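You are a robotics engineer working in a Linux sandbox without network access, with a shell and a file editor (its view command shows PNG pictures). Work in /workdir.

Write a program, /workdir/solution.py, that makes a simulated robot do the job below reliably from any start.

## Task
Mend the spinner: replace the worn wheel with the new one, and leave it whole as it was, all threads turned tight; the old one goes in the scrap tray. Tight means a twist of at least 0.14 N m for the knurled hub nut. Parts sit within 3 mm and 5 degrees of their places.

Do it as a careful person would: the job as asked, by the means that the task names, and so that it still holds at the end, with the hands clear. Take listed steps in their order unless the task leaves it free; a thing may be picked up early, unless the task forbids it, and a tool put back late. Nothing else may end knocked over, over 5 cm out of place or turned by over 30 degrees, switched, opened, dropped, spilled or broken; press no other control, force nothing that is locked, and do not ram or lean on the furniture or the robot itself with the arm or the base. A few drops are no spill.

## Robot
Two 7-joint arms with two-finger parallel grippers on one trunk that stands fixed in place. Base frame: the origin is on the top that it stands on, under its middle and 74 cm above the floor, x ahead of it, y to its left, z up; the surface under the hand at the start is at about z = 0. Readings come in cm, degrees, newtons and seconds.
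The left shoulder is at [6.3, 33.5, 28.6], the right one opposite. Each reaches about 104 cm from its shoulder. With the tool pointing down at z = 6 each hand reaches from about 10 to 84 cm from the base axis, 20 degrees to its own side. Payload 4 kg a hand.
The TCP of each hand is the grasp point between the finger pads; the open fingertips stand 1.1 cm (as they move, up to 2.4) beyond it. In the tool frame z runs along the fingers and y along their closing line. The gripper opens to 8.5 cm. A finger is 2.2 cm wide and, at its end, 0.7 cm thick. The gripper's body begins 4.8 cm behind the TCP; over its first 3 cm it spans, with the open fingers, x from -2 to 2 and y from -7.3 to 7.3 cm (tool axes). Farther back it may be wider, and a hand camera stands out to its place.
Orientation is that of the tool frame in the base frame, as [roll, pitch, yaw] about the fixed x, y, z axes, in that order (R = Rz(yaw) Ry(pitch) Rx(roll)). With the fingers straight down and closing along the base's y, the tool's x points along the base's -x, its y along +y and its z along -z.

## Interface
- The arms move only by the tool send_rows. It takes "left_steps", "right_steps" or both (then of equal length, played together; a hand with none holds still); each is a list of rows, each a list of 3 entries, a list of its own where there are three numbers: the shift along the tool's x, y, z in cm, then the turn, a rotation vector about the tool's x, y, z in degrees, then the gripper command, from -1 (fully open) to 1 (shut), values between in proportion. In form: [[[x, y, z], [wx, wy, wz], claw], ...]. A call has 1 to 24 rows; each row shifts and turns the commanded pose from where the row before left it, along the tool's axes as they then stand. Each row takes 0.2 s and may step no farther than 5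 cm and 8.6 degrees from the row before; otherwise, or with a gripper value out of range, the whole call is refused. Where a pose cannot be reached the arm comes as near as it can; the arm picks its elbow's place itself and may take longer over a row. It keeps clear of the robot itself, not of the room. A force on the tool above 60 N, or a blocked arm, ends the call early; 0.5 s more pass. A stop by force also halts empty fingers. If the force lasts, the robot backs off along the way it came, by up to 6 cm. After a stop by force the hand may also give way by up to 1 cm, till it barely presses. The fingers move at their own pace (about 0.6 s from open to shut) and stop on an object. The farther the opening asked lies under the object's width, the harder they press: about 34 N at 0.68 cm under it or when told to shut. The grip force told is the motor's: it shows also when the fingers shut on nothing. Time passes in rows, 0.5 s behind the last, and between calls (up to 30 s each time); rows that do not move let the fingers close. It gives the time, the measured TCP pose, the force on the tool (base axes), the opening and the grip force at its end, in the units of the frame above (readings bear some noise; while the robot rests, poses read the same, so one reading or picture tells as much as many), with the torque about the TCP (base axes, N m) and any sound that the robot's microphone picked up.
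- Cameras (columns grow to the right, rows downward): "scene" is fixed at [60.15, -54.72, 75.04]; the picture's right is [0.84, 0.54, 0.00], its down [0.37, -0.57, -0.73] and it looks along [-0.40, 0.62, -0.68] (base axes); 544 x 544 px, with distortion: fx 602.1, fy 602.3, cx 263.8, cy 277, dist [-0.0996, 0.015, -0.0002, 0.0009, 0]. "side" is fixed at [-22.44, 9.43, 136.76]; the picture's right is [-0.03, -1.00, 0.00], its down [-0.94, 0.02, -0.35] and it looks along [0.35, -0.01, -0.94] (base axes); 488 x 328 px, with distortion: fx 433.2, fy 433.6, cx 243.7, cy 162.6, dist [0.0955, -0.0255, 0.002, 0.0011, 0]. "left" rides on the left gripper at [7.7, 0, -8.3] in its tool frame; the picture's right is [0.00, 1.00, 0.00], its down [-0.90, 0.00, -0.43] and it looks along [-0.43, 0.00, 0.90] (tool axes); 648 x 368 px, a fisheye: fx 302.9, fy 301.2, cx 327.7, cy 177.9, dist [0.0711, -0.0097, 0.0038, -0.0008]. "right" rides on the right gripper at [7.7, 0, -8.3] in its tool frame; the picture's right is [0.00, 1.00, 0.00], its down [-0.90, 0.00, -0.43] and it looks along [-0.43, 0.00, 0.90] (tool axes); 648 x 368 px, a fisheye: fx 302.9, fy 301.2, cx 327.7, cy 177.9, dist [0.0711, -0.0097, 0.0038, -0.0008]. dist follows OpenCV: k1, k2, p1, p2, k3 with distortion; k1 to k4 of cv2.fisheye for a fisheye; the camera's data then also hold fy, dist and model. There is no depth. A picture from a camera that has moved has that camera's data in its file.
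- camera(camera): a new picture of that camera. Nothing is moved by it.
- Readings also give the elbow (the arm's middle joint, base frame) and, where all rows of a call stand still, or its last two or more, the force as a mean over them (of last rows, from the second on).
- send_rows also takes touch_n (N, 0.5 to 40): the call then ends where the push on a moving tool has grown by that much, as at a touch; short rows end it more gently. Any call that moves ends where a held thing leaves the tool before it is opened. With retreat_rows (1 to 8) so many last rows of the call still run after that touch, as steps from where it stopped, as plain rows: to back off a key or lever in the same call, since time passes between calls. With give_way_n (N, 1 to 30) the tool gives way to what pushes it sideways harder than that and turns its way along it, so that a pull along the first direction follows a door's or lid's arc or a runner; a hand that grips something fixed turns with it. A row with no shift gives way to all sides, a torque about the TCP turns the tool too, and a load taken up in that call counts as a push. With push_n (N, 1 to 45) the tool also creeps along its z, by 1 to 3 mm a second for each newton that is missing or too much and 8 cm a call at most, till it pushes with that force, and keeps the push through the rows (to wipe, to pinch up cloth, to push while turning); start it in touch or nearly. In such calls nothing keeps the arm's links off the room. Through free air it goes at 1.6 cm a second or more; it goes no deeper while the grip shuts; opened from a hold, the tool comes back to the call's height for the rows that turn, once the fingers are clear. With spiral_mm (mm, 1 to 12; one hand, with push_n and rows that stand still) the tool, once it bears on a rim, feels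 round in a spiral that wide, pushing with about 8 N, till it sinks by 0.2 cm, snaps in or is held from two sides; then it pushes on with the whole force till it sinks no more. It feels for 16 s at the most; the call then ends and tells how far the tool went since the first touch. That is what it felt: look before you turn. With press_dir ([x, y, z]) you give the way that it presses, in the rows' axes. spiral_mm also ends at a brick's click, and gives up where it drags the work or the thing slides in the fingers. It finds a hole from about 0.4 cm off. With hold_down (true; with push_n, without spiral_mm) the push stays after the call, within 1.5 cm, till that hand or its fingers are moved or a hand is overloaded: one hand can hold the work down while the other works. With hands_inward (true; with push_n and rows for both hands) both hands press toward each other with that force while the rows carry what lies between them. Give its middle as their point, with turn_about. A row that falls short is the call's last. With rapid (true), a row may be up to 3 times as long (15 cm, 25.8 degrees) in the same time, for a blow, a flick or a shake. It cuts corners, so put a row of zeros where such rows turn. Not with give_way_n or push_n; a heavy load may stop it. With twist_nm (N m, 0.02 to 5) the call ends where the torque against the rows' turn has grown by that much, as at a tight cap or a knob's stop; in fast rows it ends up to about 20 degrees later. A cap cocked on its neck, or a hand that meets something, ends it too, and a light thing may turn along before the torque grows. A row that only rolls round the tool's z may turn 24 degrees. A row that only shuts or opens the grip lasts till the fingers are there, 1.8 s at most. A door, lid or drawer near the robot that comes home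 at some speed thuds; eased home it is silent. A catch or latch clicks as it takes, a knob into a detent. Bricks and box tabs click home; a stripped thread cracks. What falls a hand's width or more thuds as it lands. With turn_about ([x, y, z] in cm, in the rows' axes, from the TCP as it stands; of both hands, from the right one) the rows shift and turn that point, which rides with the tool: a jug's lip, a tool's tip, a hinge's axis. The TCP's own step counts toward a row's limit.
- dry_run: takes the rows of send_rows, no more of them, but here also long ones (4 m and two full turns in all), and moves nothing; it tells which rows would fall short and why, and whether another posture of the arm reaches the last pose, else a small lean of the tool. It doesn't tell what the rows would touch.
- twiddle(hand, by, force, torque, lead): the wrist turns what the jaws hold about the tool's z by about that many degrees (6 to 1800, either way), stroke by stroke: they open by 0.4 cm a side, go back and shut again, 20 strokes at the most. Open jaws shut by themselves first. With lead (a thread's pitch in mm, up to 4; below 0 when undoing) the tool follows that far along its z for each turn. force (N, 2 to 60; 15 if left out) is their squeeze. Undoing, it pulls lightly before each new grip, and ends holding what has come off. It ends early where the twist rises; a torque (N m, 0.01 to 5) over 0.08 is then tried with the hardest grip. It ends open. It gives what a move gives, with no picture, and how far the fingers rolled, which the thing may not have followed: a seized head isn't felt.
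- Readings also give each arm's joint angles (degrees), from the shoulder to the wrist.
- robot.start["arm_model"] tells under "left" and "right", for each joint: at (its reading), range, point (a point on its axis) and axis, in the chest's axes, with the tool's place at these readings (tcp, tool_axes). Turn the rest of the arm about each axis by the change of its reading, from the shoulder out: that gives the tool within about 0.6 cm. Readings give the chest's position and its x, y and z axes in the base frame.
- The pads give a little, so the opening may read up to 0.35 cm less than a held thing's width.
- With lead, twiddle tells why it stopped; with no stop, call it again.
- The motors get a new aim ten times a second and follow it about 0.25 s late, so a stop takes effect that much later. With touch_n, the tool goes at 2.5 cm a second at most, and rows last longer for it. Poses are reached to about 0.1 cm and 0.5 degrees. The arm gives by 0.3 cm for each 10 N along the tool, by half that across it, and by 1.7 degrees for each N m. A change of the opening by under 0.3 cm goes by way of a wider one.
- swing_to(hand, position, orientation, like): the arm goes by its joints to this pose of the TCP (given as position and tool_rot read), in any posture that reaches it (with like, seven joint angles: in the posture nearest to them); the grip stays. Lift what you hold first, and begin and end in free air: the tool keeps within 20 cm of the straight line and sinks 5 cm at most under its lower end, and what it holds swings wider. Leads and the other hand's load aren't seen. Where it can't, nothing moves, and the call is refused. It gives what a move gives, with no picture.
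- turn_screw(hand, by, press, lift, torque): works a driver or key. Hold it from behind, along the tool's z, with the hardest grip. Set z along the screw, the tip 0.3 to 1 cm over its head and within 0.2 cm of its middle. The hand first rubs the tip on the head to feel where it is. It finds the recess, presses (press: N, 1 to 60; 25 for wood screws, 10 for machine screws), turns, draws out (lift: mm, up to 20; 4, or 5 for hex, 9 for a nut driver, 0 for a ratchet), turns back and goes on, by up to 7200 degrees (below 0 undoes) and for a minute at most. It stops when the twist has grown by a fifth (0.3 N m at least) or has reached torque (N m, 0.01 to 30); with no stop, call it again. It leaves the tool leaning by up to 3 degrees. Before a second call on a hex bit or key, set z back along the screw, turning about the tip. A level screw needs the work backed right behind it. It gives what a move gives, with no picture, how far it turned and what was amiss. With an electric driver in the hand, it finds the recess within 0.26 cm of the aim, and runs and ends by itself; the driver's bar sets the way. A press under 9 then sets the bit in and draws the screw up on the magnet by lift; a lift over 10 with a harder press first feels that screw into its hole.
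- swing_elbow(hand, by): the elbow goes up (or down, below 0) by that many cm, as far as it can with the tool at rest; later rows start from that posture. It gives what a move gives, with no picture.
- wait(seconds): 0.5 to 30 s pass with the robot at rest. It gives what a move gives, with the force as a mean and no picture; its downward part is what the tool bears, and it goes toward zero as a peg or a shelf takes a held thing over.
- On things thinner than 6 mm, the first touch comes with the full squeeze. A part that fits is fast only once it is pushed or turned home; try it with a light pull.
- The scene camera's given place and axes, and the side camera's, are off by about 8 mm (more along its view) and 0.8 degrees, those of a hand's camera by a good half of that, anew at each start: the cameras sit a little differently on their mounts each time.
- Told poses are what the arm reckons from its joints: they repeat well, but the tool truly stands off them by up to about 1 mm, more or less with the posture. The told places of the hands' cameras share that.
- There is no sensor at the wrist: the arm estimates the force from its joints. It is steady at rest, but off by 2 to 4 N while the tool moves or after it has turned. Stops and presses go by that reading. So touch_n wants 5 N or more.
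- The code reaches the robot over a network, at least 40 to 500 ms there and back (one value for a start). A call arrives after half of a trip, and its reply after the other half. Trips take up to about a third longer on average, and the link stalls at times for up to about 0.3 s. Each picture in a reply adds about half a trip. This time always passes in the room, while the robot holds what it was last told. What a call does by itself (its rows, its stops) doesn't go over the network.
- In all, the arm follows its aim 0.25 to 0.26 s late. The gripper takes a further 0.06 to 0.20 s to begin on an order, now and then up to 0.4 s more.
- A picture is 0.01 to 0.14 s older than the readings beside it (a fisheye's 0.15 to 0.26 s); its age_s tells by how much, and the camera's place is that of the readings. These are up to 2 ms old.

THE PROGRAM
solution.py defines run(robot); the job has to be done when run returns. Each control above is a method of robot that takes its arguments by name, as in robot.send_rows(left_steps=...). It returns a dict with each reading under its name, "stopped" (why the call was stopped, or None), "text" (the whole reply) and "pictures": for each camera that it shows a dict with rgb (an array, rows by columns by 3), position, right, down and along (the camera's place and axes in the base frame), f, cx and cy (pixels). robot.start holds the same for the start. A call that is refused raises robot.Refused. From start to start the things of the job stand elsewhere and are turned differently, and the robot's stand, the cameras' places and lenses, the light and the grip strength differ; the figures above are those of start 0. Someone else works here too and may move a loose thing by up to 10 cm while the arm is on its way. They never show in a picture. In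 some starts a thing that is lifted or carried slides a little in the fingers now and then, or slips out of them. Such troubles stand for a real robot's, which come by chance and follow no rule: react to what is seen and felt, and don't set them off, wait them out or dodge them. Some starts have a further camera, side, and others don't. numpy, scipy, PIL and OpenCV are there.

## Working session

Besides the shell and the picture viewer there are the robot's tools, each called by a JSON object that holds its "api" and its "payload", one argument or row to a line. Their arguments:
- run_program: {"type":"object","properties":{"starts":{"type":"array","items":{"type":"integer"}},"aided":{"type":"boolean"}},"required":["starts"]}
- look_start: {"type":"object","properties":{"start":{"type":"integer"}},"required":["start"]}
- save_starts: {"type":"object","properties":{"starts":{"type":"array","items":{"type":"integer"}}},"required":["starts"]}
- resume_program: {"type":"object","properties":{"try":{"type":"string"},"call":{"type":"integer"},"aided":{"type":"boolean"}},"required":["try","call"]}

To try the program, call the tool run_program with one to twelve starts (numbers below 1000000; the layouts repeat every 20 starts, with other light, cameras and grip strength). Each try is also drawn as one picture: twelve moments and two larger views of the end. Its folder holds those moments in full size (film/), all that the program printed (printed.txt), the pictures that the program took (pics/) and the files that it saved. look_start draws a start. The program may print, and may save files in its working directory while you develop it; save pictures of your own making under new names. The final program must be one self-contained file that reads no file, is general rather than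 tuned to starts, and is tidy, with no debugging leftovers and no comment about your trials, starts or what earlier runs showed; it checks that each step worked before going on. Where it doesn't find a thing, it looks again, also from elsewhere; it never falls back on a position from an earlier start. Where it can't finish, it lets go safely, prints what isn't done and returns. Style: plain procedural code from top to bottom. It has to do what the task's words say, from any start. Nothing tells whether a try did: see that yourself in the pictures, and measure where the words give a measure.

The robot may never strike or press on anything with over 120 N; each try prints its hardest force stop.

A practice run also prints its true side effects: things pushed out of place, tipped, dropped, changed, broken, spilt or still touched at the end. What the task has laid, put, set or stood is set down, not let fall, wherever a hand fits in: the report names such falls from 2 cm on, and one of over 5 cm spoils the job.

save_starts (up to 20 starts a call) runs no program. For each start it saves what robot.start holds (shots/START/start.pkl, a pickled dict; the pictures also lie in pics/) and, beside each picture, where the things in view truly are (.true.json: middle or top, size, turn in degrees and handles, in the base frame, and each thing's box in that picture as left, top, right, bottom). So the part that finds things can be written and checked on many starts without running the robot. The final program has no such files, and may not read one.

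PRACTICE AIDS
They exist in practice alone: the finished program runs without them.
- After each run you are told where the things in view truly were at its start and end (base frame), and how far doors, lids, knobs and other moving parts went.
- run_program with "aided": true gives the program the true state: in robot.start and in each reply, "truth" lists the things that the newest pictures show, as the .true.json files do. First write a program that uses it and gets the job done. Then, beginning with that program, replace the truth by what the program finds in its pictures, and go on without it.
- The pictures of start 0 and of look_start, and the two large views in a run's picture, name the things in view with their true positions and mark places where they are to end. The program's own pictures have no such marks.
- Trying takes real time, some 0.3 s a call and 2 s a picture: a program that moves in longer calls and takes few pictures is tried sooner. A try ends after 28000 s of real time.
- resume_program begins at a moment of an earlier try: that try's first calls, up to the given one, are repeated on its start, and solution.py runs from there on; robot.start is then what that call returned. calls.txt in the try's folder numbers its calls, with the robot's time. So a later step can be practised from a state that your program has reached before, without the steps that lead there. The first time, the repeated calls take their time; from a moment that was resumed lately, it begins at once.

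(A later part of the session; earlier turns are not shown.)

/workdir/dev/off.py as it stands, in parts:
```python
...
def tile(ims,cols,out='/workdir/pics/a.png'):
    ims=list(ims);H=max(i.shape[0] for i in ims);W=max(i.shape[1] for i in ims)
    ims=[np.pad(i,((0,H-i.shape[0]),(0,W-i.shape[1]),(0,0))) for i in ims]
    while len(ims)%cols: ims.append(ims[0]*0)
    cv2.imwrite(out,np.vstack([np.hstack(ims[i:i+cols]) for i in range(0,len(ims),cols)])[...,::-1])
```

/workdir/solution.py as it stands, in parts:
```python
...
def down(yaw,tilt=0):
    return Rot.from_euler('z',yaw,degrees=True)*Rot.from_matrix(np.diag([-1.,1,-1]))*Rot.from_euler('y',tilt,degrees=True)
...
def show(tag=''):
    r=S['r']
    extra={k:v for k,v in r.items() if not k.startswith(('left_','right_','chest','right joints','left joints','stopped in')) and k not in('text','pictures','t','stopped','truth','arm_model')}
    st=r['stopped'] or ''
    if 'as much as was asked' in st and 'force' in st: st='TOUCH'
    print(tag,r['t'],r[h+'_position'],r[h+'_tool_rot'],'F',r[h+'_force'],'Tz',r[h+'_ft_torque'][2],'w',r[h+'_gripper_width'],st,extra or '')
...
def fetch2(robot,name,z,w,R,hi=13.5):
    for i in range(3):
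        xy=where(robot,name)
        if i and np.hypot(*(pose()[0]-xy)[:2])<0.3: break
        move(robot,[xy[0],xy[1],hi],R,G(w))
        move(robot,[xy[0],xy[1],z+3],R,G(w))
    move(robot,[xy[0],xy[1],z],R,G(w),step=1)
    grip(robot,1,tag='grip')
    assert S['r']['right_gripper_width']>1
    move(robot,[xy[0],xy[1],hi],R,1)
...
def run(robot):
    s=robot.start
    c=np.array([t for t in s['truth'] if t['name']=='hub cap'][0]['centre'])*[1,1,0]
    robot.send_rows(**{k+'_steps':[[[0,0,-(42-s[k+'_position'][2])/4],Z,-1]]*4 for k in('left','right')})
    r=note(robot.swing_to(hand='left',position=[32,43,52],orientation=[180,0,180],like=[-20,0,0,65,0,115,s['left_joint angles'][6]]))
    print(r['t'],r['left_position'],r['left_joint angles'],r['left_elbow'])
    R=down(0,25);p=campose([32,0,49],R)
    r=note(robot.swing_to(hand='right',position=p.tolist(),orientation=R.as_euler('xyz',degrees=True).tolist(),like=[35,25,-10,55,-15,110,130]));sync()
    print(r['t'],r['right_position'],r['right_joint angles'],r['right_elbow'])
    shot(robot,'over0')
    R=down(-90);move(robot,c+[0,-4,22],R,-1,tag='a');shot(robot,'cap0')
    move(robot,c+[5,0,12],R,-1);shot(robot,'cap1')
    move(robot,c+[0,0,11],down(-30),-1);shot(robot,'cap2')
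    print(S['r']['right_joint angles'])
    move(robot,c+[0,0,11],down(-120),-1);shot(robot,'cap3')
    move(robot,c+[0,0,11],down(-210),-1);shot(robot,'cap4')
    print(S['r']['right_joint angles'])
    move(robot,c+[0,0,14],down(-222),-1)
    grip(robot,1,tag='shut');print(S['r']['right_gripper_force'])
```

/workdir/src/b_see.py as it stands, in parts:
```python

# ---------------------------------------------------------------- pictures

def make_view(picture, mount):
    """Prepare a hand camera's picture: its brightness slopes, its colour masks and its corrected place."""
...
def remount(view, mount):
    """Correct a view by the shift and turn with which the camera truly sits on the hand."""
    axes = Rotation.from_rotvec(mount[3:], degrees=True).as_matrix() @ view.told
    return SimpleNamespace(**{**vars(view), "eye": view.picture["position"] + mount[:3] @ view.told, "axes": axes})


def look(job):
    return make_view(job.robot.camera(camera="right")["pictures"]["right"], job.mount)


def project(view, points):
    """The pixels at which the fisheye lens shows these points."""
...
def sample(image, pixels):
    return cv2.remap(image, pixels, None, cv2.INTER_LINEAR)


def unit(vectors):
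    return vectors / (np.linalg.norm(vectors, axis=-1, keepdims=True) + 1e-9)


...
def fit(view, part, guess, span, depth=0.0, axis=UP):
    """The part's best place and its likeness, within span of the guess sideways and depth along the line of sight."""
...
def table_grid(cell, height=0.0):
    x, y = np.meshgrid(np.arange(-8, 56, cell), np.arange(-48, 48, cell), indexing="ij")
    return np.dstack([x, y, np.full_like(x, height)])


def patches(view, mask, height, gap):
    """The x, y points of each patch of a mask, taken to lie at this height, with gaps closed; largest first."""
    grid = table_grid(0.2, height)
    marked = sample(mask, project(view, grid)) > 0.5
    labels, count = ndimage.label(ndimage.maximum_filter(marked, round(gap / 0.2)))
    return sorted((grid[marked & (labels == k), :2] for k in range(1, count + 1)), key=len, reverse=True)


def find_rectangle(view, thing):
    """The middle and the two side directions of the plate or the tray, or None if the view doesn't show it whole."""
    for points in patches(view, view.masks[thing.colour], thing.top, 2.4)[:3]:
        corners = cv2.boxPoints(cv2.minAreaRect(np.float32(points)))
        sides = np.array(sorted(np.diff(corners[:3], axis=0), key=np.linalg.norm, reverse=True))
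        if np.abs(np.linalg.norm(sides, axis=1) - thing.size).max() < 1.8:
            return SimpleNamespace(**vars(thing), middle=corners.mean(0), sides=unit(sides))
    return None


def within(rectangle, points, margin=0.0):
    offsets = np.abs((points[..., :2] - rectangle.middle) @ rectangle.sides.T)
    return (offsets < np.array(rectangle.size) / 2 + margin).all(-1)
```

View /workdir/pics/a.png

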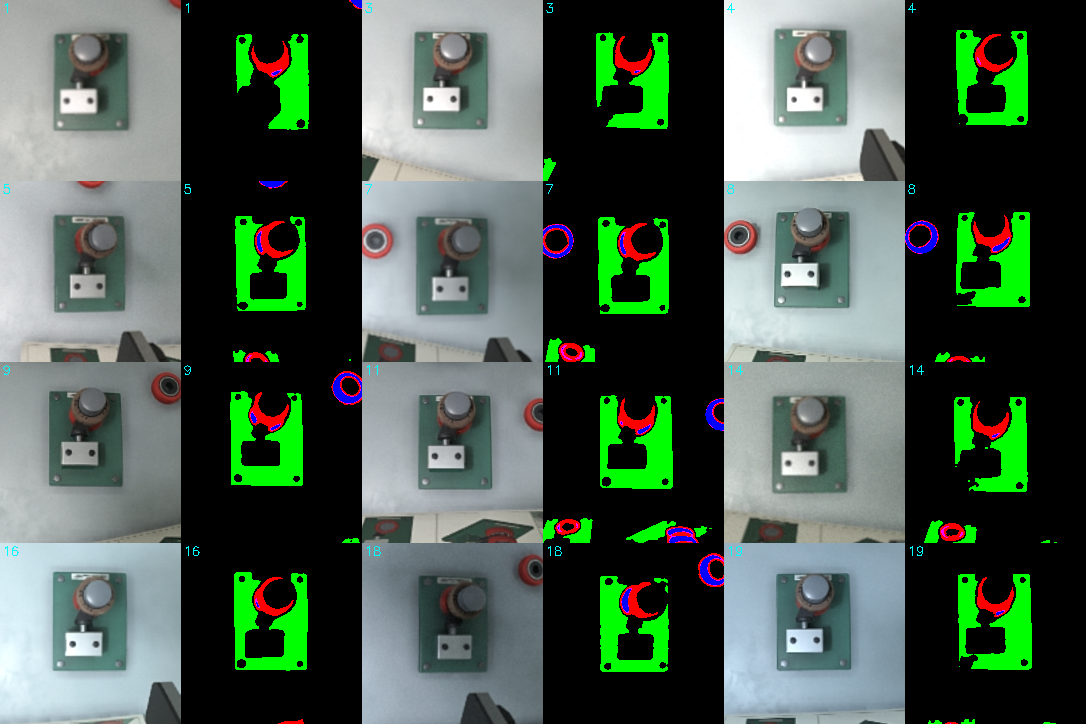

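```bash
cd /workdir && python - <<'EOF'
s=open('src/b_see.py').read()
a=s.index('def find_rectangle');b=s.index('def within')
s=s[:a]+'''def find_rectangle(view, thing):
    """The middle and the two side directions of the plate or the tray, or None if the view doesn't show it whole."""
    angles = np.radians(np.arange(180))
    frames = np.array([[np.cos(angles), np.sin(angles)], [-np.sin(angles), np.cos(angles)]]).transpose(2, 0, 1)
    for points in patches(view, view.masks[thing.colour], thing.top, 2.0)[:3]:
        spread = frames @ points.T
        misfits = np.abs(np.ptp(spread, axis=2) + 0.5 - thing.size).sum(1)
        best = misfits.argmin()
        if misfits[best] < 2.5:
            middle = (spread[best].min(1) + spread[best].max(1)) / 2 @ frames[best]
            return SimpleNamespace(**vars(thing), middle=middle, sides=frames[best])
    return None


'''+s[b:]
s+='''

def find_cap(view, plate):
    place, score = fit(view, CAP, [*plate.middle, CAP.seat], 7)
    return place if score > 0.33 else None


def find_new_wheel(view, plate):
    fits = [fit(view, NEW_WHEEL, [*points.mean(0), NEW_WHEEL.height / 2], 2.5)
            for points in patches(view, view.masks["red"], NEW_WHEEL.height, 1.0)[:8]]
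    fits = [(place, score) for place, score in fits if score > 0.42 and not within(plate, place)]
    return max(fits, key=lambda found: found[1])[0] if fits else None


def calibrate(sightings):
    """The camera's true mount and the axle's x, y, from uncorrected sightings of the cap from several sides."""
    def errors(unknowns):
        mount, cap = unknowns[:6], np.append(unknowns[6:], CAP.seat)
        terms = [mount / 0.35]
        for view, place in sightings:
            true = remount(view, mount)
            seen = view.axes @ (place - view.eye)
            miss = true.axes @ (cap - true.eye) - seen
            terms += [np.cross(miss, unit(seen)) / 0.03, [miss @ unit(seen) / (0.001 * seen @ seen)]]
        return np.concatenate(terms)

    solution = least_squares(errors, np.append(np.zeros(6), sightings[0][1][:2]), loss="soft_l1", f_scale=2)
    if np.percentile(np.abs(solution.fun[6:]), 75) > 4:
        raise RuntimeError("the views of the hub cap do not agree")
    return solution.x[:6], solution.x[6:]


def map_table(job, view):
    """The bare spots of the table, and the rim of whatever unknown things stand round them."""
    grid = table_grid(0.25)
    steepness = np.sqrt(sum(cv2.GaussianBlur(slope, (0, 0), 0.8) ** 2 for slope in view.slopes).mean(-1))
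    steepness = sample(steepness + 1, project(view, grid)) - 1
    unseen = steepness < 0
    labels, _ = ndimage.label(steepness > max(0.014, 3.5 * np.median(steepness[~unseen])), np.ones((3, 3)))
    edges = (labels > 0) & (np.bincount(labels.ravel())[labels] > 12)
    for x, y, top, radius in known_obstacles(job):
        for height in np.linspace(0, top, 4):
            scale = view.eye[2] / (view.eye[2] - height)
            behind = view.eye[:2] + scale * ([x, y] - view.eye[:2])
            edges[edges] = np.linalg.norm(grid[edges, :2] - behind, axis=1) > scale * radius + 1.2
    labels, _ = ndimage.label(ndimage.distance_transform_edt(~(edges | unseen)) > 8)
    bare = labels == np.bincount(labels[labels > 0]).argmax()
    rim = grid[edges & (ndimage.distance_transform_edt(~bare) < 14), :2]
    rim = np.unique(np.round(rim), axis=0)
    return grid[::4, ::4][bare[::4, ::4], :2], np.c_[rim, np.tile([TALL, 0.5], (len(rim), 1))]
'''
open('src/b_see.py','w').write(s)
EOF
cat > src/c_move.py <<'EOF'


# ---------------------------------------------------------------- moving the hand

def rotation_of(pose):
    return Rotation.from_euler("ZYX", pose[3:], degrees=True) * FINGERS_DOWN


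def pose_of(place, rotation):
    yaw, lean, roll = (rotation * FINGERS_DOWN).as_euler("ZYX", degrees=True)
    return np.array([*place, (yaw - WORK_YAW + 180) % 360 + WORK_YAW - 180, lean, roll])


def pose_for(place, point, yaw, lean=0.0):
    """The hand pose that brings a point of the tool frame to this place."""
    pose = np.array([*place, yaw, lean, 0.0])
    pose[:3] -= rotation_of(pose).apply(point)
    return pose


def at_height(pose, height):
    return np.array([*pose[:2], height, *pose[3:]])


def raised(pose, rise):
    return at_height(pose, pose[2] + rise)


def measured(job):
    rotation = Rotation.from_euler("xyz", job.reading["right_tool_rot"], degrees=True)
    return pose_of(job.reading["right_position"], rotation)


def tip_reach(opening):
    """How far the fingertips stand beyond the TCP."""
    return np.interp(opening, [2, 3.6, 5.6, 7, 8.5], [2.43, 2.31, 1.98, 1.63, 1.11])


def row(job, shift=STILL, turn=STILL):
    return [[float(v) for v in shift], [float(v) for v in turn], float(1 - 2 * job.opening / 8.5)]


def rows_through(job, poses, shift, turn):
    rows, start = [], job.pose
    for goal in poses:
        change = goal - start
        count = int(max(np.linalg.norm(change[:3]) / shift, np.linalg.norm(change[3:]) / turn)) + 1
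        for k in range(count):
            back = rotation_of(start + change * k / count).inv()
            ahead = rotation_of(start + change * (k + 1) / count)
            rows.append(row(job, back.apply(change[:3] / count), (back * ahead).as_rotvec(degrees=True)))
        start = goal
    return rows


def send(job, rows, **options):
    """Play rows and keep track of the commanded pose, from which the next rows count. Returns why they stopped."""
    for first in range(0, len(rows), 24):
        batch = rows[first:first + 24]
        place, rotation = job.pose[:3], rotation_of(job.pose)
        for shift, turn, _ in batch:
            place, rotation = place + rotation.apply(shift), rotation * Rotation.from_rotvec(turn, degrees=True)
        job.reading = job.robot.send_rows(right_steps=batch, **options)
        asked, reached, stopped = pose_of(place, rotation), measured(job), job.reading["stopped"]
        if stopped and "touch_n" in options:
            job.pose = at_height(asked, reached[2])
        elif stopped or options or np.abs(reached - asked)[:3].max() > 1:
            job.pose = reached
        else:
            job.pose = asked + 0.35 * (reached - asked)
        if stopped:
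            return stopped
    return None


def move(job, *poses, step=4.5):
    """Go through these poses in free air and come to rest."""
    stopped = send(job, rows_through(job, poses, step, 8.0) + [row(job)])
    if stopped or np.linalg.norm(measured(job)[:3] - poses[-1][:3]) > 1.5:
        raise RuntimeError(f"the hand did not get where it was sent ({stopped or 'out of reach'})")


def route(job, goal):
    """The way to a pose: straight if it is near, else up, across and down."""
    if np.linalg.norm(goal[:2] - job.pose[:2]) < 1.5 and np.abs(goal[3:] - job.pose[3:]).max() < 5:
        return [at_height(goal, max(goal[2], job.pose[2])), goal]
    return [at_height(pose, max(pose[2], TRAVEL_HEIGHT)) for pose in (job.pose, goal)] + [goal]


def travel(job, goal):
    move(job, *route(job, goal))


def reachable(job, goal):
    answer = job.robot.dry_run(right_steps=rows_through(job, route(job, goal), 10.0, 25.0))
    return "fall short" not in answer["text"]


def set_opening(job, opening):
    job.opening = opening
    send(job, [row(job)])


def feel_down(job, height, step=0.25):
    """Lower the TCP to this height or until something bears the hand; returns the height reached."""
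    for _ in range(4):
        before = job.pose[2]
        stopped = send(job, rows_through(job, [at_height(job.pose, height)], step, 8.0), touch_n=5.5)
        if not stopped or before - job.pose[2] < 0.12:
            break
        step = 0.1
    return measured(job)[2]


def roll_rows(job, degrees):
    """Rows that roll the hand about its fingers, clockwise as seen from above."""
    count = int(np.ceil(abs(degrees) / 24))
    return [row(job, turn=[0, 0, degrees / count])] * count


def clear_the_table(job):
    """Raise both hands, and swing the left one out of the way."""
    rises = {hand: max(42 - job.reading[hand + "_position"][2], 0) for hand in ("left", "right")}
    count = int(max(rises.values()) / 4.5) + 1
    steps = {}
    for hand, rise in rises.items():
        rotation = Rotation.from_euler("xyz", job.reading[hand + "_tool_rot"], degrees=True)
        steps[hand + "_steps"] = [row(job, rotation.inv().apply(UP * rise / count))] * count
    job.robot.send_rows(**steps)
    job.reading = job.robot.swing_to(hand="left", position=[32, 43, 52], orientation=[180, 0, 0],
                                     like=[-20, 0, 0, 65, 0, 115, 0])
    job.pose = measured(job)


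def overlook(job, lookout):
    """Take a picture of the table from high above."""
    pose = pose_for(lookout, CAMERA, 0, CAMERA_LEAN)
    if job.pose[2] < 25:
        move(job, at_height(job.pose, 30))
    orientation = rotation_of(pose).as_euler("xyz", degrees=True)
    job.reading = job.robot.swing_to(hand="right", position=pose[:3].tolist(), orientation=orientation.tolist(),
                                     like=[35, 25, -10, 55, -15, 110, 130])
    job.pose = measured(job)
    set_opening(job, 0)
    return look(job)


# ---------------------------------------------------------------- room for the hand

def known_obstacles(job, but=None):
    """The spinner in its clamp, the tray's wall and the loose parts, as upright columns: x, y, top, radius."""
    ahead = job.plate.sides[0] * np.sign(job.plate.sides[0] @ (job.plate.middle - job.axle))
    frame = np.array([ahead, [-ahead[1], ahead[0]]])
    columns = [[*job.axle, CAP.seat + CAP.height / 2, CAP.width / 2], [*job.axle, 6.8, NEW_WHEEL.width / 2]]
    columns += [[*(job.axle + offset @ frame), 5.2, 2.3] for offset in np.array([[4, -1], [7.3, -3], [7.3, 0]])]
    for thing, radius in ((job.plate, 1.0), (job.tray, 0.5)):
        for u in np.linspace(-1, 1, 11):
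            for v in np.linspace(-1, 1, 9):
                top = thing.top if max(abs(u), abs(v)) == 1 else thing.floor
                columns.append([*(thing.middle + (np.array(thing.size) / 2 - radius) * [u, v] @ thing.sides),
                                top, radius])
    for part in (CAP, NUT, BUSH, WORN_WHEEL, NEW_WHEEL):
        if part is not but and not on_axle(job, part):
            x, y, z = job.places[part.name]
            columns.append([x, y, z + part.height / 2, part.width / 2])
    return np.array(columns)


def obstacles(job, but=None):
    return np.vstack([known_obstacles(job, but), job.walls, STAND])


def clearance(pose, opening, columns):
    """The least gap between the hand, modelled as balls, and the columns."""
    side, tip = opening / 2, tip_reach(opening)
    finger = np.array([[0.6, side + 0.4, tip - 0.5, 0.5], [-0.6, side + 0.4, tip - 0.5, 0.5],
                       [0, side + 0.5, tip - 2, 1.0], [0, side + 1.2, -2, 1.5], [0, 5.3, -6, 2.2]])
    body = [[0, 0, -7, 3], [0, 0, -11, 4.5], [0, 0, -16, 4.5], [0, 0, -22, 5], [7.7, 0, -9.5, 3], [-5, 0, -11, 3]]
    balls = np.vstack([finger, finger * [1, -1, 1, 1], body])
    centres = pose[:3] + rotation_of(pose).apply(balls[:, :3])
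    beside = np.linalg.norm(centres[:, None, :2] - columns[:, :2], axis=-1) - columns[:, 3]
    above = centres[:, 2:] - columns[:, 2]
    return (np.hypot(beside.clip(0), above.clip(0)) - balls[:, 3:]).min()


def choose_pose(job, poses, opening, part):
    """Of these hand poses, one in reach that leaves the hand room, with little lean and wrist turn."""
    columns = obstacles(job, but=part)

    def drawback(pose):
        room = clearance(pose, opening, columns)
        return abs(pose[3] - WORK_YAW) / 100 + abs(pose[4]) / 5 - min(room, 2) - 20 * min(room, 0.4)

    for pose in sorted(poses, key=drawback):
        if reachable(job, pose):
            return pose
    raise RuntimeError(f"no hand pose in reach serves for the {part.name}")


def free_spot(job, part):
    """A bare spot near the axle where the upright hand has room all round."""
    columns = obstacles(job, but=part)
    gaps = np.linalg.norm(job.bare[:, None] - columns[:, :2], axis=-1) - columns[:, 3]
    wanted = np.interp(columns[:, 2], [2.5, 5, 9, 14], [5.5, 8, 11, 13]) + max(part.width / 2 - 2, 0)
    to_shoulders = np.linalg.norm(job.bare[:, None] - SHOULDERS, axis=-1).min(1)
    cost = (np.linalg.norm(job.bare - job.axle, axis=1) + 8 * (wanted - gaps).clip(0).max(1)
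            + 8 * (27 - to_shoulders).clip(0))
    return job.bare[cost.argmin()]
EOF
cat > src/d_job.py <<'EOF'


# ---------------------------------------------------------------- handling one part

YAWS = range(WORK_YAW - 120, WORK_YAW + 151, 15)


def on_axle(job, part):
    place = job.places[part.name]
    return np.linalg.norm(place[:2] - job.axle) < 1 and place[2] > 4


def grip_pose(part, place, yaw, lean=0.0):
    """The hand pose that takes an upright part; a leaning finger keeps its lower corner off the ground."""
    slant = np.sin(np.radians(lean))
    point = np.array([-0.5 * np.sign(lean), 0, tip_reach(part.width) + part.tips])
    lowest = part.height / 2 + part.tips * np.cos(np.radians(lean)) - 0.6 * abs(slant)
    return pose_for(place + max(0.15 - lowest, 0) * UP, point, yaw, lean)


def search(job, part):
    """Find a part that is not where it was left."""
    guess = np.append(job.places[part.name][:2], part.height / 2)
    move(job, at_height(job.pose, TRAVEL_HEIGHT + 3))
    place, score = fit(look(job), part, guess, 12)
    if score > 0.42:
        return place
    raise RuntimeError(f"the {part.name} cannot be found")


def reach_for(job, part, leans):
    """Bring the open fingers round a loose part, looking again before the last stretch."""
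    opening = part.width + 1.6
    for _ in range(5):
        place = job.places[part.name]
        pose = choose_pose(job, [grip_pose(part, place, yaw, lean) for yaw in YAWS for lean in leans], opening, part)
        job.opening = opening
        travel(job, raised(pose, part.height + 1))
        seen, score = fit(look(job), part, place, 1.5)
        if score < 0.36:
            job.places[part.name] = search(job, part)
            continue
        job.places[part.name] = seen
        if np.linalg.norm(seen - place) < 0.7:
            pose = grip_pose(part, seen, *pose[3:5])
            move(job, raised(pose, part.height / 2 - part.tips + 0.5), step=1.0)
            return pose
    raise RuntimeError(f"the {part.name} does not stay where it is seen")


def close_on(job, part):
    """Shut the fingers and note where the part is held. Tells whether they closed on it."""
    set_opening(job, 0)
    pose = measured(job)
    job.hold = rotation_of(pose).inv().apply(job.places[part.name] - pose[:3]) * [1, 0, 1]
    job.held = part
    return holding(job)


def holding(job):
    if job.held and abs(job.reading["right_gripper_width"] - job.held.width) > 0.35:
        job.held = None
    return job.held is not None


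def held_place(job):
    pose = measured(job)
    return pose[:3] + rotation_of(pose).apply(job.hold)


def pick_up(job, part, leans=(0, 15, -15, 30, -25)):
    """Take a loose part. Tells whether it is in the fingers."""
    pose = reach_for(job, part, leans)
    if feel_down(job, pose[2], step=0.5) < pose[2] + 0.25 and close_on(job, part):
        return True
    let_go(job, part)
    return False


def let_go(job, part):
    """Open the fingers and raise them clear of the part."""
    if holding(job):
        job.places[part.name] = held_place(job)
    job.held = None
    set_opening(job, part.width + 1.0)
    move(job, raised(job.pose, part.height + 1), step=1.5)


def set_down(job, part, spot, ground=0.0):
    """Carry the held part to a spot and stand it there."""
    place = np.append(spot, ground + part.height / 2)
    lean = round(job.pose[4] / 5) * 5
    pose = choose_pose(job, [pose_for(place, job.hold, yaw, lean) for yaw in YAWS], part.width + 1.0, part)
    travel(job, raised(pose, 3.0))
    feel_down(job, pose[2] + 0.5, step=0.5)
    feel_down(job, pose[2] - 0.6, step=0.12)
    let_go(job, part)
    job.places[part.name][2] = place[2]


def feel_top(job, part):
    """The height of the top of a part on the axle, felt with the fingertips astride the axle."""
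    job.opening = max(part.width / 2 - 0.3, 1.3)
    pose = pose_for([*job.axle, part.seat + part.height / 2], [0, 0, tip_reach(job.opening)], job.pose[3])
    travel(job, at_height(pose, max(pose[2] + 0.6, AXLE_TOP + 3)))
    return feel_down(job, pose[2] - 0.5) - tip_reach(job.opening)


def lower_onto_axle(job, part, height):
    """Lower the held part till its middle is at this height, feeling round for the way where it catches."""
    goal = job.pose[2] + height - held_place(job)[2]
    for _ in range(4):
        if feel_down(job, goal - 0.3) < goal + 0.17 or not holding(job):
            break
        send(job, [row(job)] * 2, push_n=part.push, spiral_mm=4)
    return holding(job) and measured(job)[2] < goal + 0.17


# ---------------------------------------------------------------- the nut's thread

def nut_pose(job, height, yaw):
    return grip_pose(NUT, np.append(job.axle, height), yaw)


def regrip_nut(job, height, yaw):
    """Open, roll back to this yaw, and line up with the nut at its new height."""
    job.opening = NUT.width + 1.0
    job.held = None
    send(job, [row(job)] + roll_rows(job, job.pose[3] - yaw))
    move(job, nut_pose(job, height, yaw))
    job.places[NUT.name] = np.append(job.axle, height)


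def turn_nut(job, degrees):
    job.opening = 0
    send(job, [row(job)] + roll_rows(job, degrees))
    if abs(job.reading["right_gripper_width"] - NUT.width) > 0.35:
        raise RuntimeError("the nut is not between the fingers")


def unscrew_nut(job):
    """Undo the nut stroke by stroke until it follows a light pull."""
    height, yaw = job.places[NUT.name][2], WORK_YAW - STROKE / 2
    job.opening = NUT.width + 1.0
    travel(job, raised(nut_pose(job, height, yaw), 1.5))
    move(job, nut_pose(job, height, yaw), step=0.5)
    for _ in range(30):
        turn_nut(job, -STROKE)
        before = measured(job)[2]
        send(job, [row(job, [0, 0, -0.25])])
        if measured(job)[2] - before > 0.13 and not send(job, [row(job, [0, 0, -0.15])] * 4, touch_n=6):
            job.places[NUT.name] = np.append(job.axle, height + measured(job)[2] - before)
            return
        height = min(height + PITCH * STROKE / 360, AXLE_TOP + 0.2)
        regrip_nut(job, height, yaw)
    raise RuntimeError("the nut does not come off")


def twist(job):
    return np.mean([job.robot.wait(seconds=0.5)["right_ft_torque"][2] for _ in range(4)])


def screw_nut(job, top):
    """Turn the held nut from the start of the thread till it is back at its height and holds the twist."""
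    height, yaw = held_place(job)[2], WORK_YAW + STROKE / 2
    send(job, roll_rows(job, STROKE), push_n=5)
    for _ in range(4):
        for _ in range(int((height - NUT.seat) / PITCH * 360 / STROKE) + 1):
            height = max(height - PITCH * STROKE / 360, NUT.seat)
            regrip_nut(job, height, yaw)
            turn_nut(job, STROKE)
        strained = twist(job)
        set_opening(job, NUT.width + 1.0)
        held = abs(strained - twist(job))
        let_go(job, NUT)
        height = NUT.seat + max(feel_top(job, NUT) - top, 0)
        if height < NUT.seat + 0.06 and held >= TIGHT:
            return
    raise RuntimeError("the nut does not turn tight")


# ---------------------------------------------------------------- the steps

def survey(job):
    """Find the spinner, the tray, the new wheel and the free table, and learn how the camera sits."""
    cap = wheel = None
    views = []
    for lookout in LOOKOUTS:
        views.append(overlook(job, lookout))
        job.plate = job.plate or find_rectangle(views[-1], PLATE)
        cap = find_cap(views[-1], job.plate) if job.plate else None
        if cap is not None:
            break
    else:
        raise RuntimeError("the spinner cannot be found")

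    sightings = []
    job.opening = 8.5
    for point, yaw in (([4, 7, 14], -30), ([0.5, 0, 3], -30), ([0.5, 0, 3], -120), ([0.5, 0, 3], -210),
                       ([4, -6, 8], -180)):
        move(job, pose_for(cap, point, yaw))
        view = look(job)
        place, score = fit(view, CAP, cap, 2.0, depth=1.5)
        if score > 0.33:
            sightings.append((view, place))
    if len(sightings) < 4:
        raise RuntimeError("the hub cap cannot be made out from near")
    job.mount, job.axle = calibrate(sightings)

    job.plate = find_rectangle(remount(views[-1], job.mount), PLATE) or job.plate
    for k, lookout in enumerate(LOOKOUTS):
        view = remount(views[k], job.mount) if k < len(views) else overlook(job, lookout)
        job.tray = job.tray or find_rectangle(view, TRAY)
        wheel = find_new_wheel(view, job.plate) if wheel is None else wheel
        if job.tray and wheel is not None:
            break
    else:
        raise RuntimeError("the new wheel or the scrap tray cannot be found")
    job.places = {part.name: np.append(job.axle, part.seat) for part in (CAP, NUT, BUSH, WORN_WHEEL)}
    job.places[NEW_WHEEL.name] = wheel
    job.bare, job.walls = map_table(job, remount(views[0], job.mount))


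def take_off(job, part, lean=0):
    """Draw a part up off the axle. Tells whether it is in the fingers."""
    if part is NUT:
        unscrew_nut(job)
    else:
        opening = part.width + 1.4
        pose = choose_pose(job, [grip_pose(part, job.places[part.name], yaw, lean) for yaw in YAWS], opening, part)
        job.opening = opening
        travel(job, raised(pose, AXLE_TOP + 1 - part.seat - part.tips))
        feel_down(job, pose[2], step=0.5)
    close_on(job, part)
    rise = AXLE_TOP + 0.8 + part.height / 2 - held_place(job)[2]
    send(job, rows_through(job, [raised(job.pose, rise)], 0.4, 8.0))
    return holding(job)


def park(job, part):
    """Take a part off the axle and stand it on the table."""
    job.tops[part.seat] = feel_top(job, part)
    if not take_off(job, part):
        raise RuntimeError(f"the {part.name} did not come off")
    set_down(job, part, free_spot(job, part))
    if fit(look(job), part, job.places[part.name], 1.0)[1] < 0.36:
        job.places[part.name] = search(job, part)


def scrap(job, part):
    """Take the worn wheel off the axle and lay it in the tray."""
    job.tops[part.seat] = feel_top(job, part)
    place = np.append(job.tray.middle, TRAY.floor + part.height / 2)
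    poses = [grip_pose(part, place, yaw, lean) for yaw in YAWS for lean in (0, 15, -15, 30)]
    lean = choose_pose(job, poses, part.width + 1.0, part)[4]
    if not take_off(job, part, lean):
        raise RuntimeError(f"the {part.name} did not come off")
    set_down(job, part, job.tray.middle, TRAY.floor)
    if fit(look(job), part, job.places[part.name], 1.0)[1] < 0.36:
        job.places[part.name] = search(job, part)
        raise RuntimeError("not in the tray")


def mount(job, part):
    """Fetch a part and fit it on the axle."""
    for _ in range(5):
        if not pick_up(job, part):
            continue
        if abs(job.pose[4]) > 5:
            set_down(job, part, free_spot(job, part))
            continue
        yaw = WORK_YAW + STROKE / 2 if part is NUT else WORK_YAW
        travel(job, pose_for([*job.axle, AXLE_TOP + 1 + part.height / 2], job.hold, yaw))
        if not holding(job):
            continue
        seen, score = fit(look(job), part, held_place(job), 1.0)
        if score < 0.3 or np.linalg.norm(seen - held_place(job)) > 0.2:
            set_down(job, part, free_spot(job, part))
            continue
        if not lower_onto_axle(job, part, AXLE_TOP + 0.2 if part is NUT else part.seat):
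            raise RuntimeError(f"the {part.name} does not go on")
        if part is NUT:
            screw_nut(job, job.tops[part.seat])
            return
        let_go(job, part)
        if abs(feel_top(job, part) - job.tops[part.seat]) < 0.15:
            return
        raise RuntimeError(f"the {part.name} does not sit right")
    raise RuntimeError(f"the {part.name} could not be fitted")


def withdraw(job):
    """Stand down whatever is still held, and take the hand clear."""
    if holding(job) and not on_axle(job, job.held):
        feel_down(job, 2.0)
    if job.held:
        let_go(job, job.held)
    send(job, rows_through(job, [at_height(job.pose, max(job.pose[2], 25))], 3.0, 8.0))


def run(robot):
    job = SimpleNamespace(robot=robot, reading=robot.start, opening=8.5, held=None, mount=np.zeros(6),
                          plate=None, tray=None, tops={})
    job.pose = measured(job)
    steps = [("take off the", park, CAP), ("take off the", park, NUT), ("take off the", park, BUSH),
             ("scrap the", scrap, WORN_WHEEL),
             ("fit the", mount, NEW_WHEEL), ("fit the", mount, BUSH), ("fit the", mount, NUT), ("fit the", mount, CAP)]
    try:
        clear_the_table(job)
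        survey(job)
        while steps:
            _, action, part = steps[0]
            action(job, part)
            steps.pop(0)
        print("The spinner is mended and the worn wheel lies in the scrap tray.")
    except (RuntimeError, robot.Refused) as trouble:
        print(f"Stopped: {trouble}.")
        print("Not done: " + ", ".join(f"{verb} {part.name}" for verb, _, part in steps) + ".")
    withdraw(job)
EOF
cat > dev/harness.py <<'EOF'


# ======== development harness ========
import time as _time, traceback as _tb, pickle as _pk, functools as _ft
_L = {'f': None, 'depth': 0, 'n': 0, 't': 0, 'truth': {}}
np.set_printoptions(precision=2, suppress=True, linewidth=250)
def _log(*a):
    print('  ' * _L['depth'] + ' '.join(map(str, a)), file=_L['f'], flush=True)
def _s(x):
    if isinstance(x, SimpleNamespace):
        if hasattr(x, 'middle'): return f'{x.name}@{x.middle}'
        return getattr(x, 'name', '')
    if isinstance(x, (float, np.floating)): return '%.3f' % x
    if isinstance(x, np.ndarray): return str(x) if x.size < 10 else f'<{x.shape}>'
    if isinstance(x, (list, tuple)): return '(' + ' '.join(map(_s, x)) + ')' if len(x) < 7 else f'<{len(x)}>'
    return str(x)[:80]
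def _wrap(name, both):
    f = globals()[name]
    @_ft.wraps(f)
    def g(*a, **k):
        for x in a:
            if isinstance(x, SimpleNamespace) and hasattr(x, 'robot'): _L['job'] = x
        args = ' '.join(filter(None, map(_s, a))) + ''.join(f' {q}={_s(v)}' for q, v in k.items())
        if both:
            _log(f'>{name} {args} [call {_L["n"]}]'); _L['depth'] += 1
            if 'job' in _L:
                _pk.dump({q: v for q, v in vars(_L['job']).items() if q not in ('robot', 'views')}, open(f'job_{_L["n"]}.pkl', 'wb'))
        try: r = f(*a, **k)
        finally:
            if both: _L['depth'] -= 1
        extra = ''
        if name == 'fit':
            for n, t in _L['truth'].items():
                if a[1].name in n: extra = f' err {r[0] - t["centre"]}'
        if r is not None: _log(f'<{name} {"" if both else args} = {_s(r)}{extra}')
        return r
    globals()[name] = g
for _n in _BOTH:
    if _n in globals(): _wrap(_n, True)
for _n in _RESULT:
    if _n in globals(): _wrap(_n, False)
class _Proxy:
    def __init__(s, r): s.r = r; s.start = r.start; s.Refused = r.Refused
    def __getattr__(s, name):
        def call(**k):
            _L['n'] += 1
            try: r = getattr(s.r, name)(**k)
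            except s.r.Refused as e:
                _log(f'#{_L["n"]} {name} REFUSED {e}'); raise
            opts = {q: v for q, v in k.items() if not q.endswith('steps') and q not in ('like', 'orientation', 'position')}
            head = f'#{_L["n"]} {name.replace("send_rows", "rows")}{len(k.get("right_steps", [])) or ""} {opts or ""}'
            if name == 'camera':
                _L['truth'] = {t['name']: t for t in r.get('truth', []) if 'centre' in t and t['name'] != 'leaflet'}
                _log(head, ' | '.join(f'{n.split()[-1] if "wheel" not in n else n.split()[0]} {t["centre"]} y{t["yaw"]:.0f} t{t["tilt"]}' for n, t in _L['truth'].items()))
                _pk.dump(_L['truth'], open(f'truth_{_L["n"]}.pkl', 'wb'))
            elif name == 'dry_run':
                _log(head, 'SHORT ' + r['text'][:150].replace('\n', ' ') if 'fall short' in r['text'] else 'ok')
            else:
                _L['t'] = r['t']
                ex = {q: v for q, v in r.items() if not q.startswith(('left_', 'right_', 'chest', 'right joints', 'left joints', 'stopped in')) and q not in ('text', 'pictures', 't', 'stopped', 'truth', 'arm_model')}
                st = r['stopped'] or ''
                if 'as much as was asked' in st and 'force' in st: st = 'TOUCH'
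                _log(head, f't{r["t"]:.0f}', measured(SimpleNamespace(reading=r)), 'F', r['right_force'], 'Tz', r['right_ft_torque'][2], 'w', r['right_gripper_width'], 'j7', r['right_joint angles'][6], 'ez', round(r['right_elbow'][2]), st, ex or '')
            return r
        return call
_run = run
def run(robot):
    _L['f'] = open('log.txt', 'w'); t0 = _time.time(); p = _Proxy(robot)
    try: _run(p)
    except Exception:
        _log(_tb.format_exc()); print(_tb.format_exc()[-600:])
    p.camera(camera='right')
    print('sim', _L['t'], 'real', round(_time.time() - t0), 'calls', _L['n'])
EOF
cat > dev/build.py <<'EOF'
import glob,sys
src=''.join(open(f).read() for f in sorted(glob.glob('/workdir/src/*.py')))
if 'final' not in sys.argv:
    src+='''
_BOTH='survey park scrap mount take_off set_down pick_up search feel_top lower_onto_axle unscrew_nut screw_nut withdraw stand_up inspect fetch fit_part'.split()
_RESULT='fit calibrate find_rectangle free_spot choose_pose twist close_on'.split()
'''+open('/workdir/dev/harness.py').read()
    for f in sys.argv[1:]: src+=open(f).read()
open('/workdir/solution.py','w').write(src)
compile(src,'solution.py','exec')
print(len(src.splitlines()),'lines')
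EOF
python dev/build.py
cat > /tmp/t3.py <<'EOF'
exec(open('/workdir/dev/off.py').read())
ims=[]
for s in (1,3,4,5,7,8,9,11,14,16,18,19):
    d=pickle.load(open(f'runs/010_start{s}/over0.pkl','rb'));v=make_view(d['pic'],np.zeros(6))
    t0=time.time()
    job=SimpleNamespace(plate=find_rectangle(v,PLATE),tray=find_rectangle(v,TRAY))
    job.axle=find_cap(v,job.plate)[:2]
    job.places = {part.name: np.append(job.axle, part.seat) for part in (CAP, NUT, BUSH, WORN_WHEEL)}
    job.places[NEW_WHEEL.name] = find_new_wheel(v,job.plate)
    job.bare, job.walls = map_table(job, v)
    g=table_grid(.25);im=sample(np.uint8(d['pic']['rgb']),project(v,g))
    def P(p): return (int((p[1]+48)*4),int((p[0]+8)*4))
    for b in job.bare: cv2.circle(im,P(b),0,(0,0,255))
    for part in (CAP,NUT,BUSH):
        job.places[part.name]=np.append(free_spot(job,part),1)
    for c in obstacles(job):
        if c[2]>1: cv2.circle(im,P(c),int(c[3]*4),(255,0,255))
    cv2.putText(im,str(s),(5,15),0,.5,(255,0,0));ims.append(im);print(round(time.time()-t0,1),end=' ')
tile(ims,3)
EOF
python /tmp/t3.py
```

```text
838 lines
1.5 1.5 1.6 1.4 1.5 1.6 1.6 1.5 1.4 1.3 1.0 1.1 
```

View /workdir/pics/a.png

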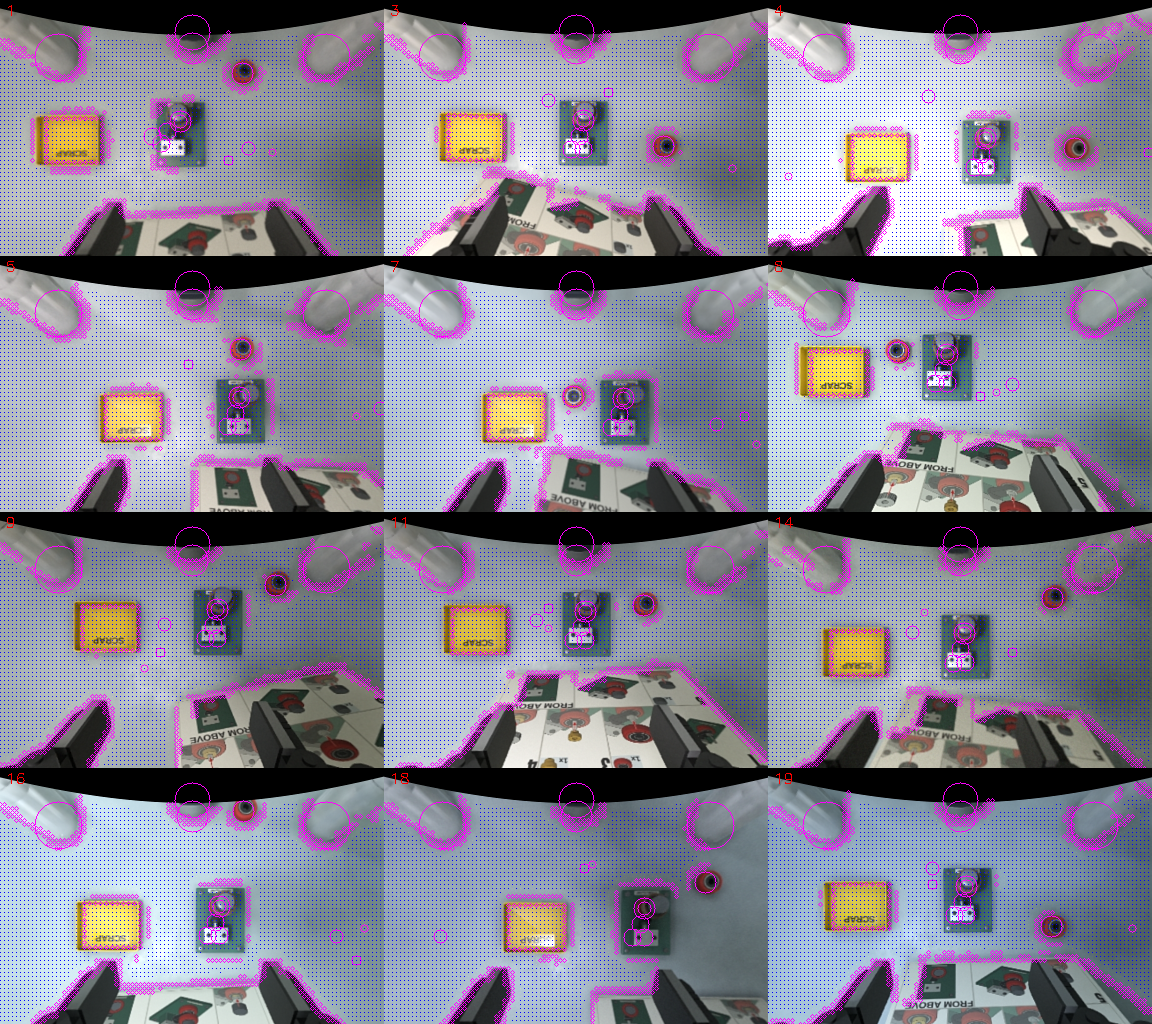

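```bash
cd /workdir && python - <<'EOF'
s=open('src/b_see.py').read()
a=s.index('def map_table')
s=s[:a]+'''def map_table(job, view):
    """The spots of the open table, and columns along the rim of whatever unknown things stand round it."""
    grid = table_grid(1.0)
    steepness = np.sqrt(sum(slope ** 2 for slope in view.slopes).mean(-1))
    sharp = np.float32(steepness > max(0.028, 4 * np.median(steepness)))
    marks = sample(cv2.blur(sharp, (5, 5)) + 1, project(view, grid)) - 1
    unknown, known = marks > 0.3, known_obstacles(job)
    for share in (0, 0.5, 1):
        scale = view.eye[2] / (view.eye[2] - share * known[:, 2])
        hidden = view.eye[:2] + scale[:, None] * (known[:, :2] - view.eye[:2])
        unknown &= (np.linalg.norm(grid[..., None, :2] - hidden, axis=-1) - scale * known[:, 3]).min(-1) > 2.3
    labels, _ = ndimage.label(ndimage.distance_transform_edt(~unknown & (marks > -0.1)) > 2.5)
    table = labels == np.bincount(labels[labels > 0]).argmax()
    rim = grid[unknown & (ndimage.distance_transform_edt(~table) < 4.5), :2]
    return grid[table, :2], np.c_[rim, np.tile([TALL, 0], (len(rim), 1))]
'''
open('src/b_see.py','w').write(s)
s=open('src/c_move.py').read()
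s=s.replace("[2.5, 5, 9, 14], [5.5, 8, 11, 13]","[1, 2.5, 9, 14], [5, 5.5, 9, 13]")
open('src/c_move.py','w').write(s)
EOF
sed -i 's/int(c\[3\]\*4)/max(1,int(c[3]*4))/' /tmp/t3.py; python /tmp/t3.py
```

```text
0.6 0.5 0.5 0.5 0.7 0.5 0.5 0.6 0.6 0.6 0.5 0.5 
```

View /workdir/pics/a.png

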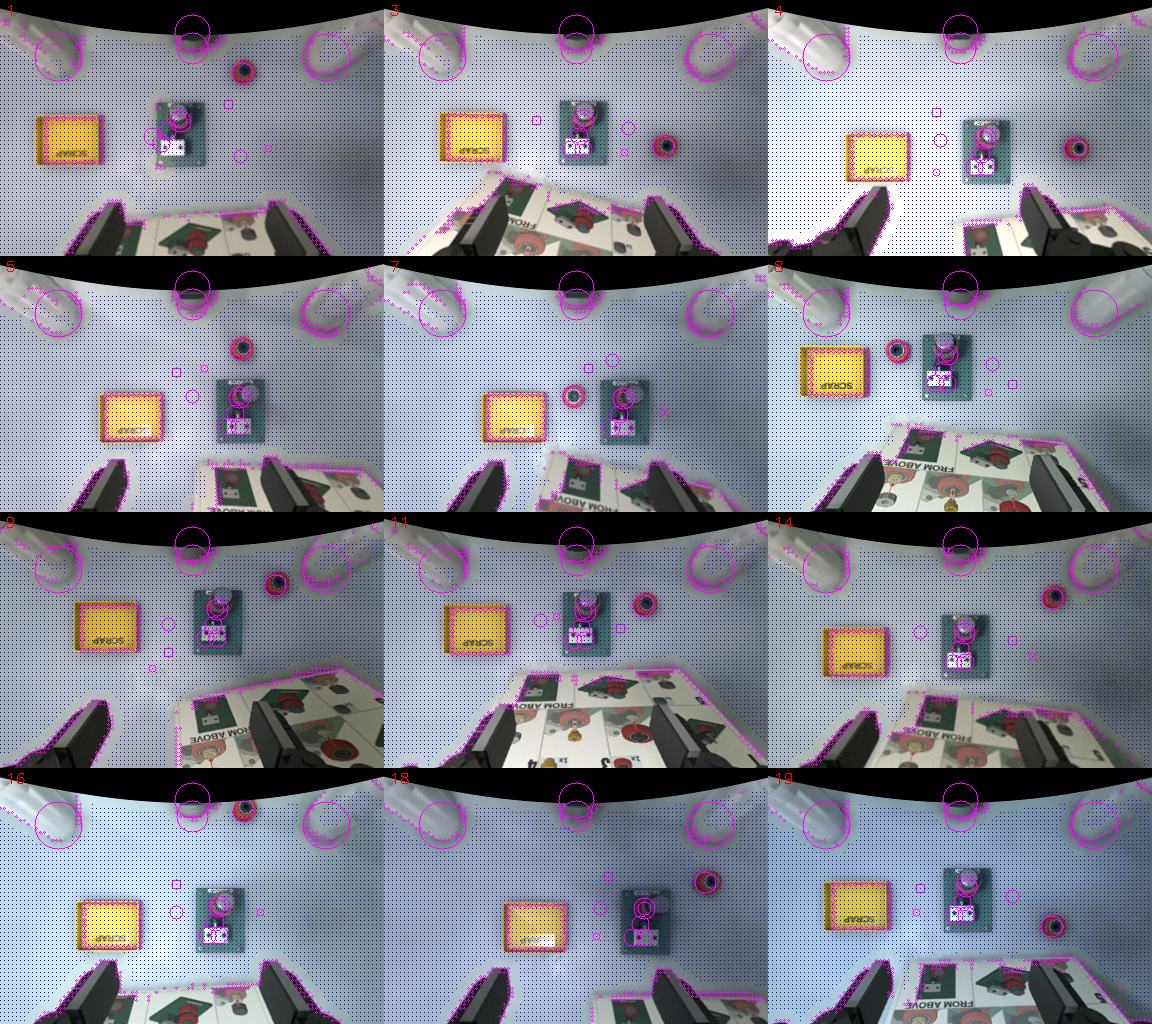

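```bash
cd /workdir && python - <<'EOF'
s=open('src/b_see.py').read()
s=s.replace('''        misfits = np.abs(np.ptp(spread, axis=2) + 0.5 - thing.size).sum(1)
        best = misfits.argmin()
        if misfits[best] < 2.5:
            middle = (spread[best].min(1) + spread[best].max(1)) / 2 @ frames[best]
            return''','''        low, high = spread.min(2, keepdims=True), spread.max(2, keepdims=True)
        right_size = np.abs((high - low)[..., 0] + 0.3 - thing.size).sum(1) < 2.5
        on_border = (np.minimum(spread - low, high - spread) < 0.5).sum((1, 2))
        best = (right_size * on_border).argmax()
        if right_size[best]:
            middle = (low + high)[best, :, 0] / 2 @ frames[best]
            return''')
open('src/b_see.py','w').write(s)
s=open('src/c_move.py').read()
a=s.index('    to_shoulders =');b=s.index('    return job.bare[cost')
s=s[:a]+'''    cramped = (1 - gaps / wanted).clip(0).max(1)
    near_shoulders = ([20, 26] - np.linalg.norm(job.bare[:, None] - SHOULDERS, axis=-1)).clip(0).sum(1)
    cost = np.linalg.norm(job.bare - job.axle, axis=1) + 20 * cramped + 150 * cramped ** 2 + 8 * near_shoulders
'''+s[b:]
open('src/c_move.py','w').write(s)
EOF
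python /tmp/t3.py; python dev/build.py
```

```text
0.6 0.5 0.5 0.7 0.6 0.6 0.6 0.6 0.6 0.5 0.5 0.5 837 lines
```

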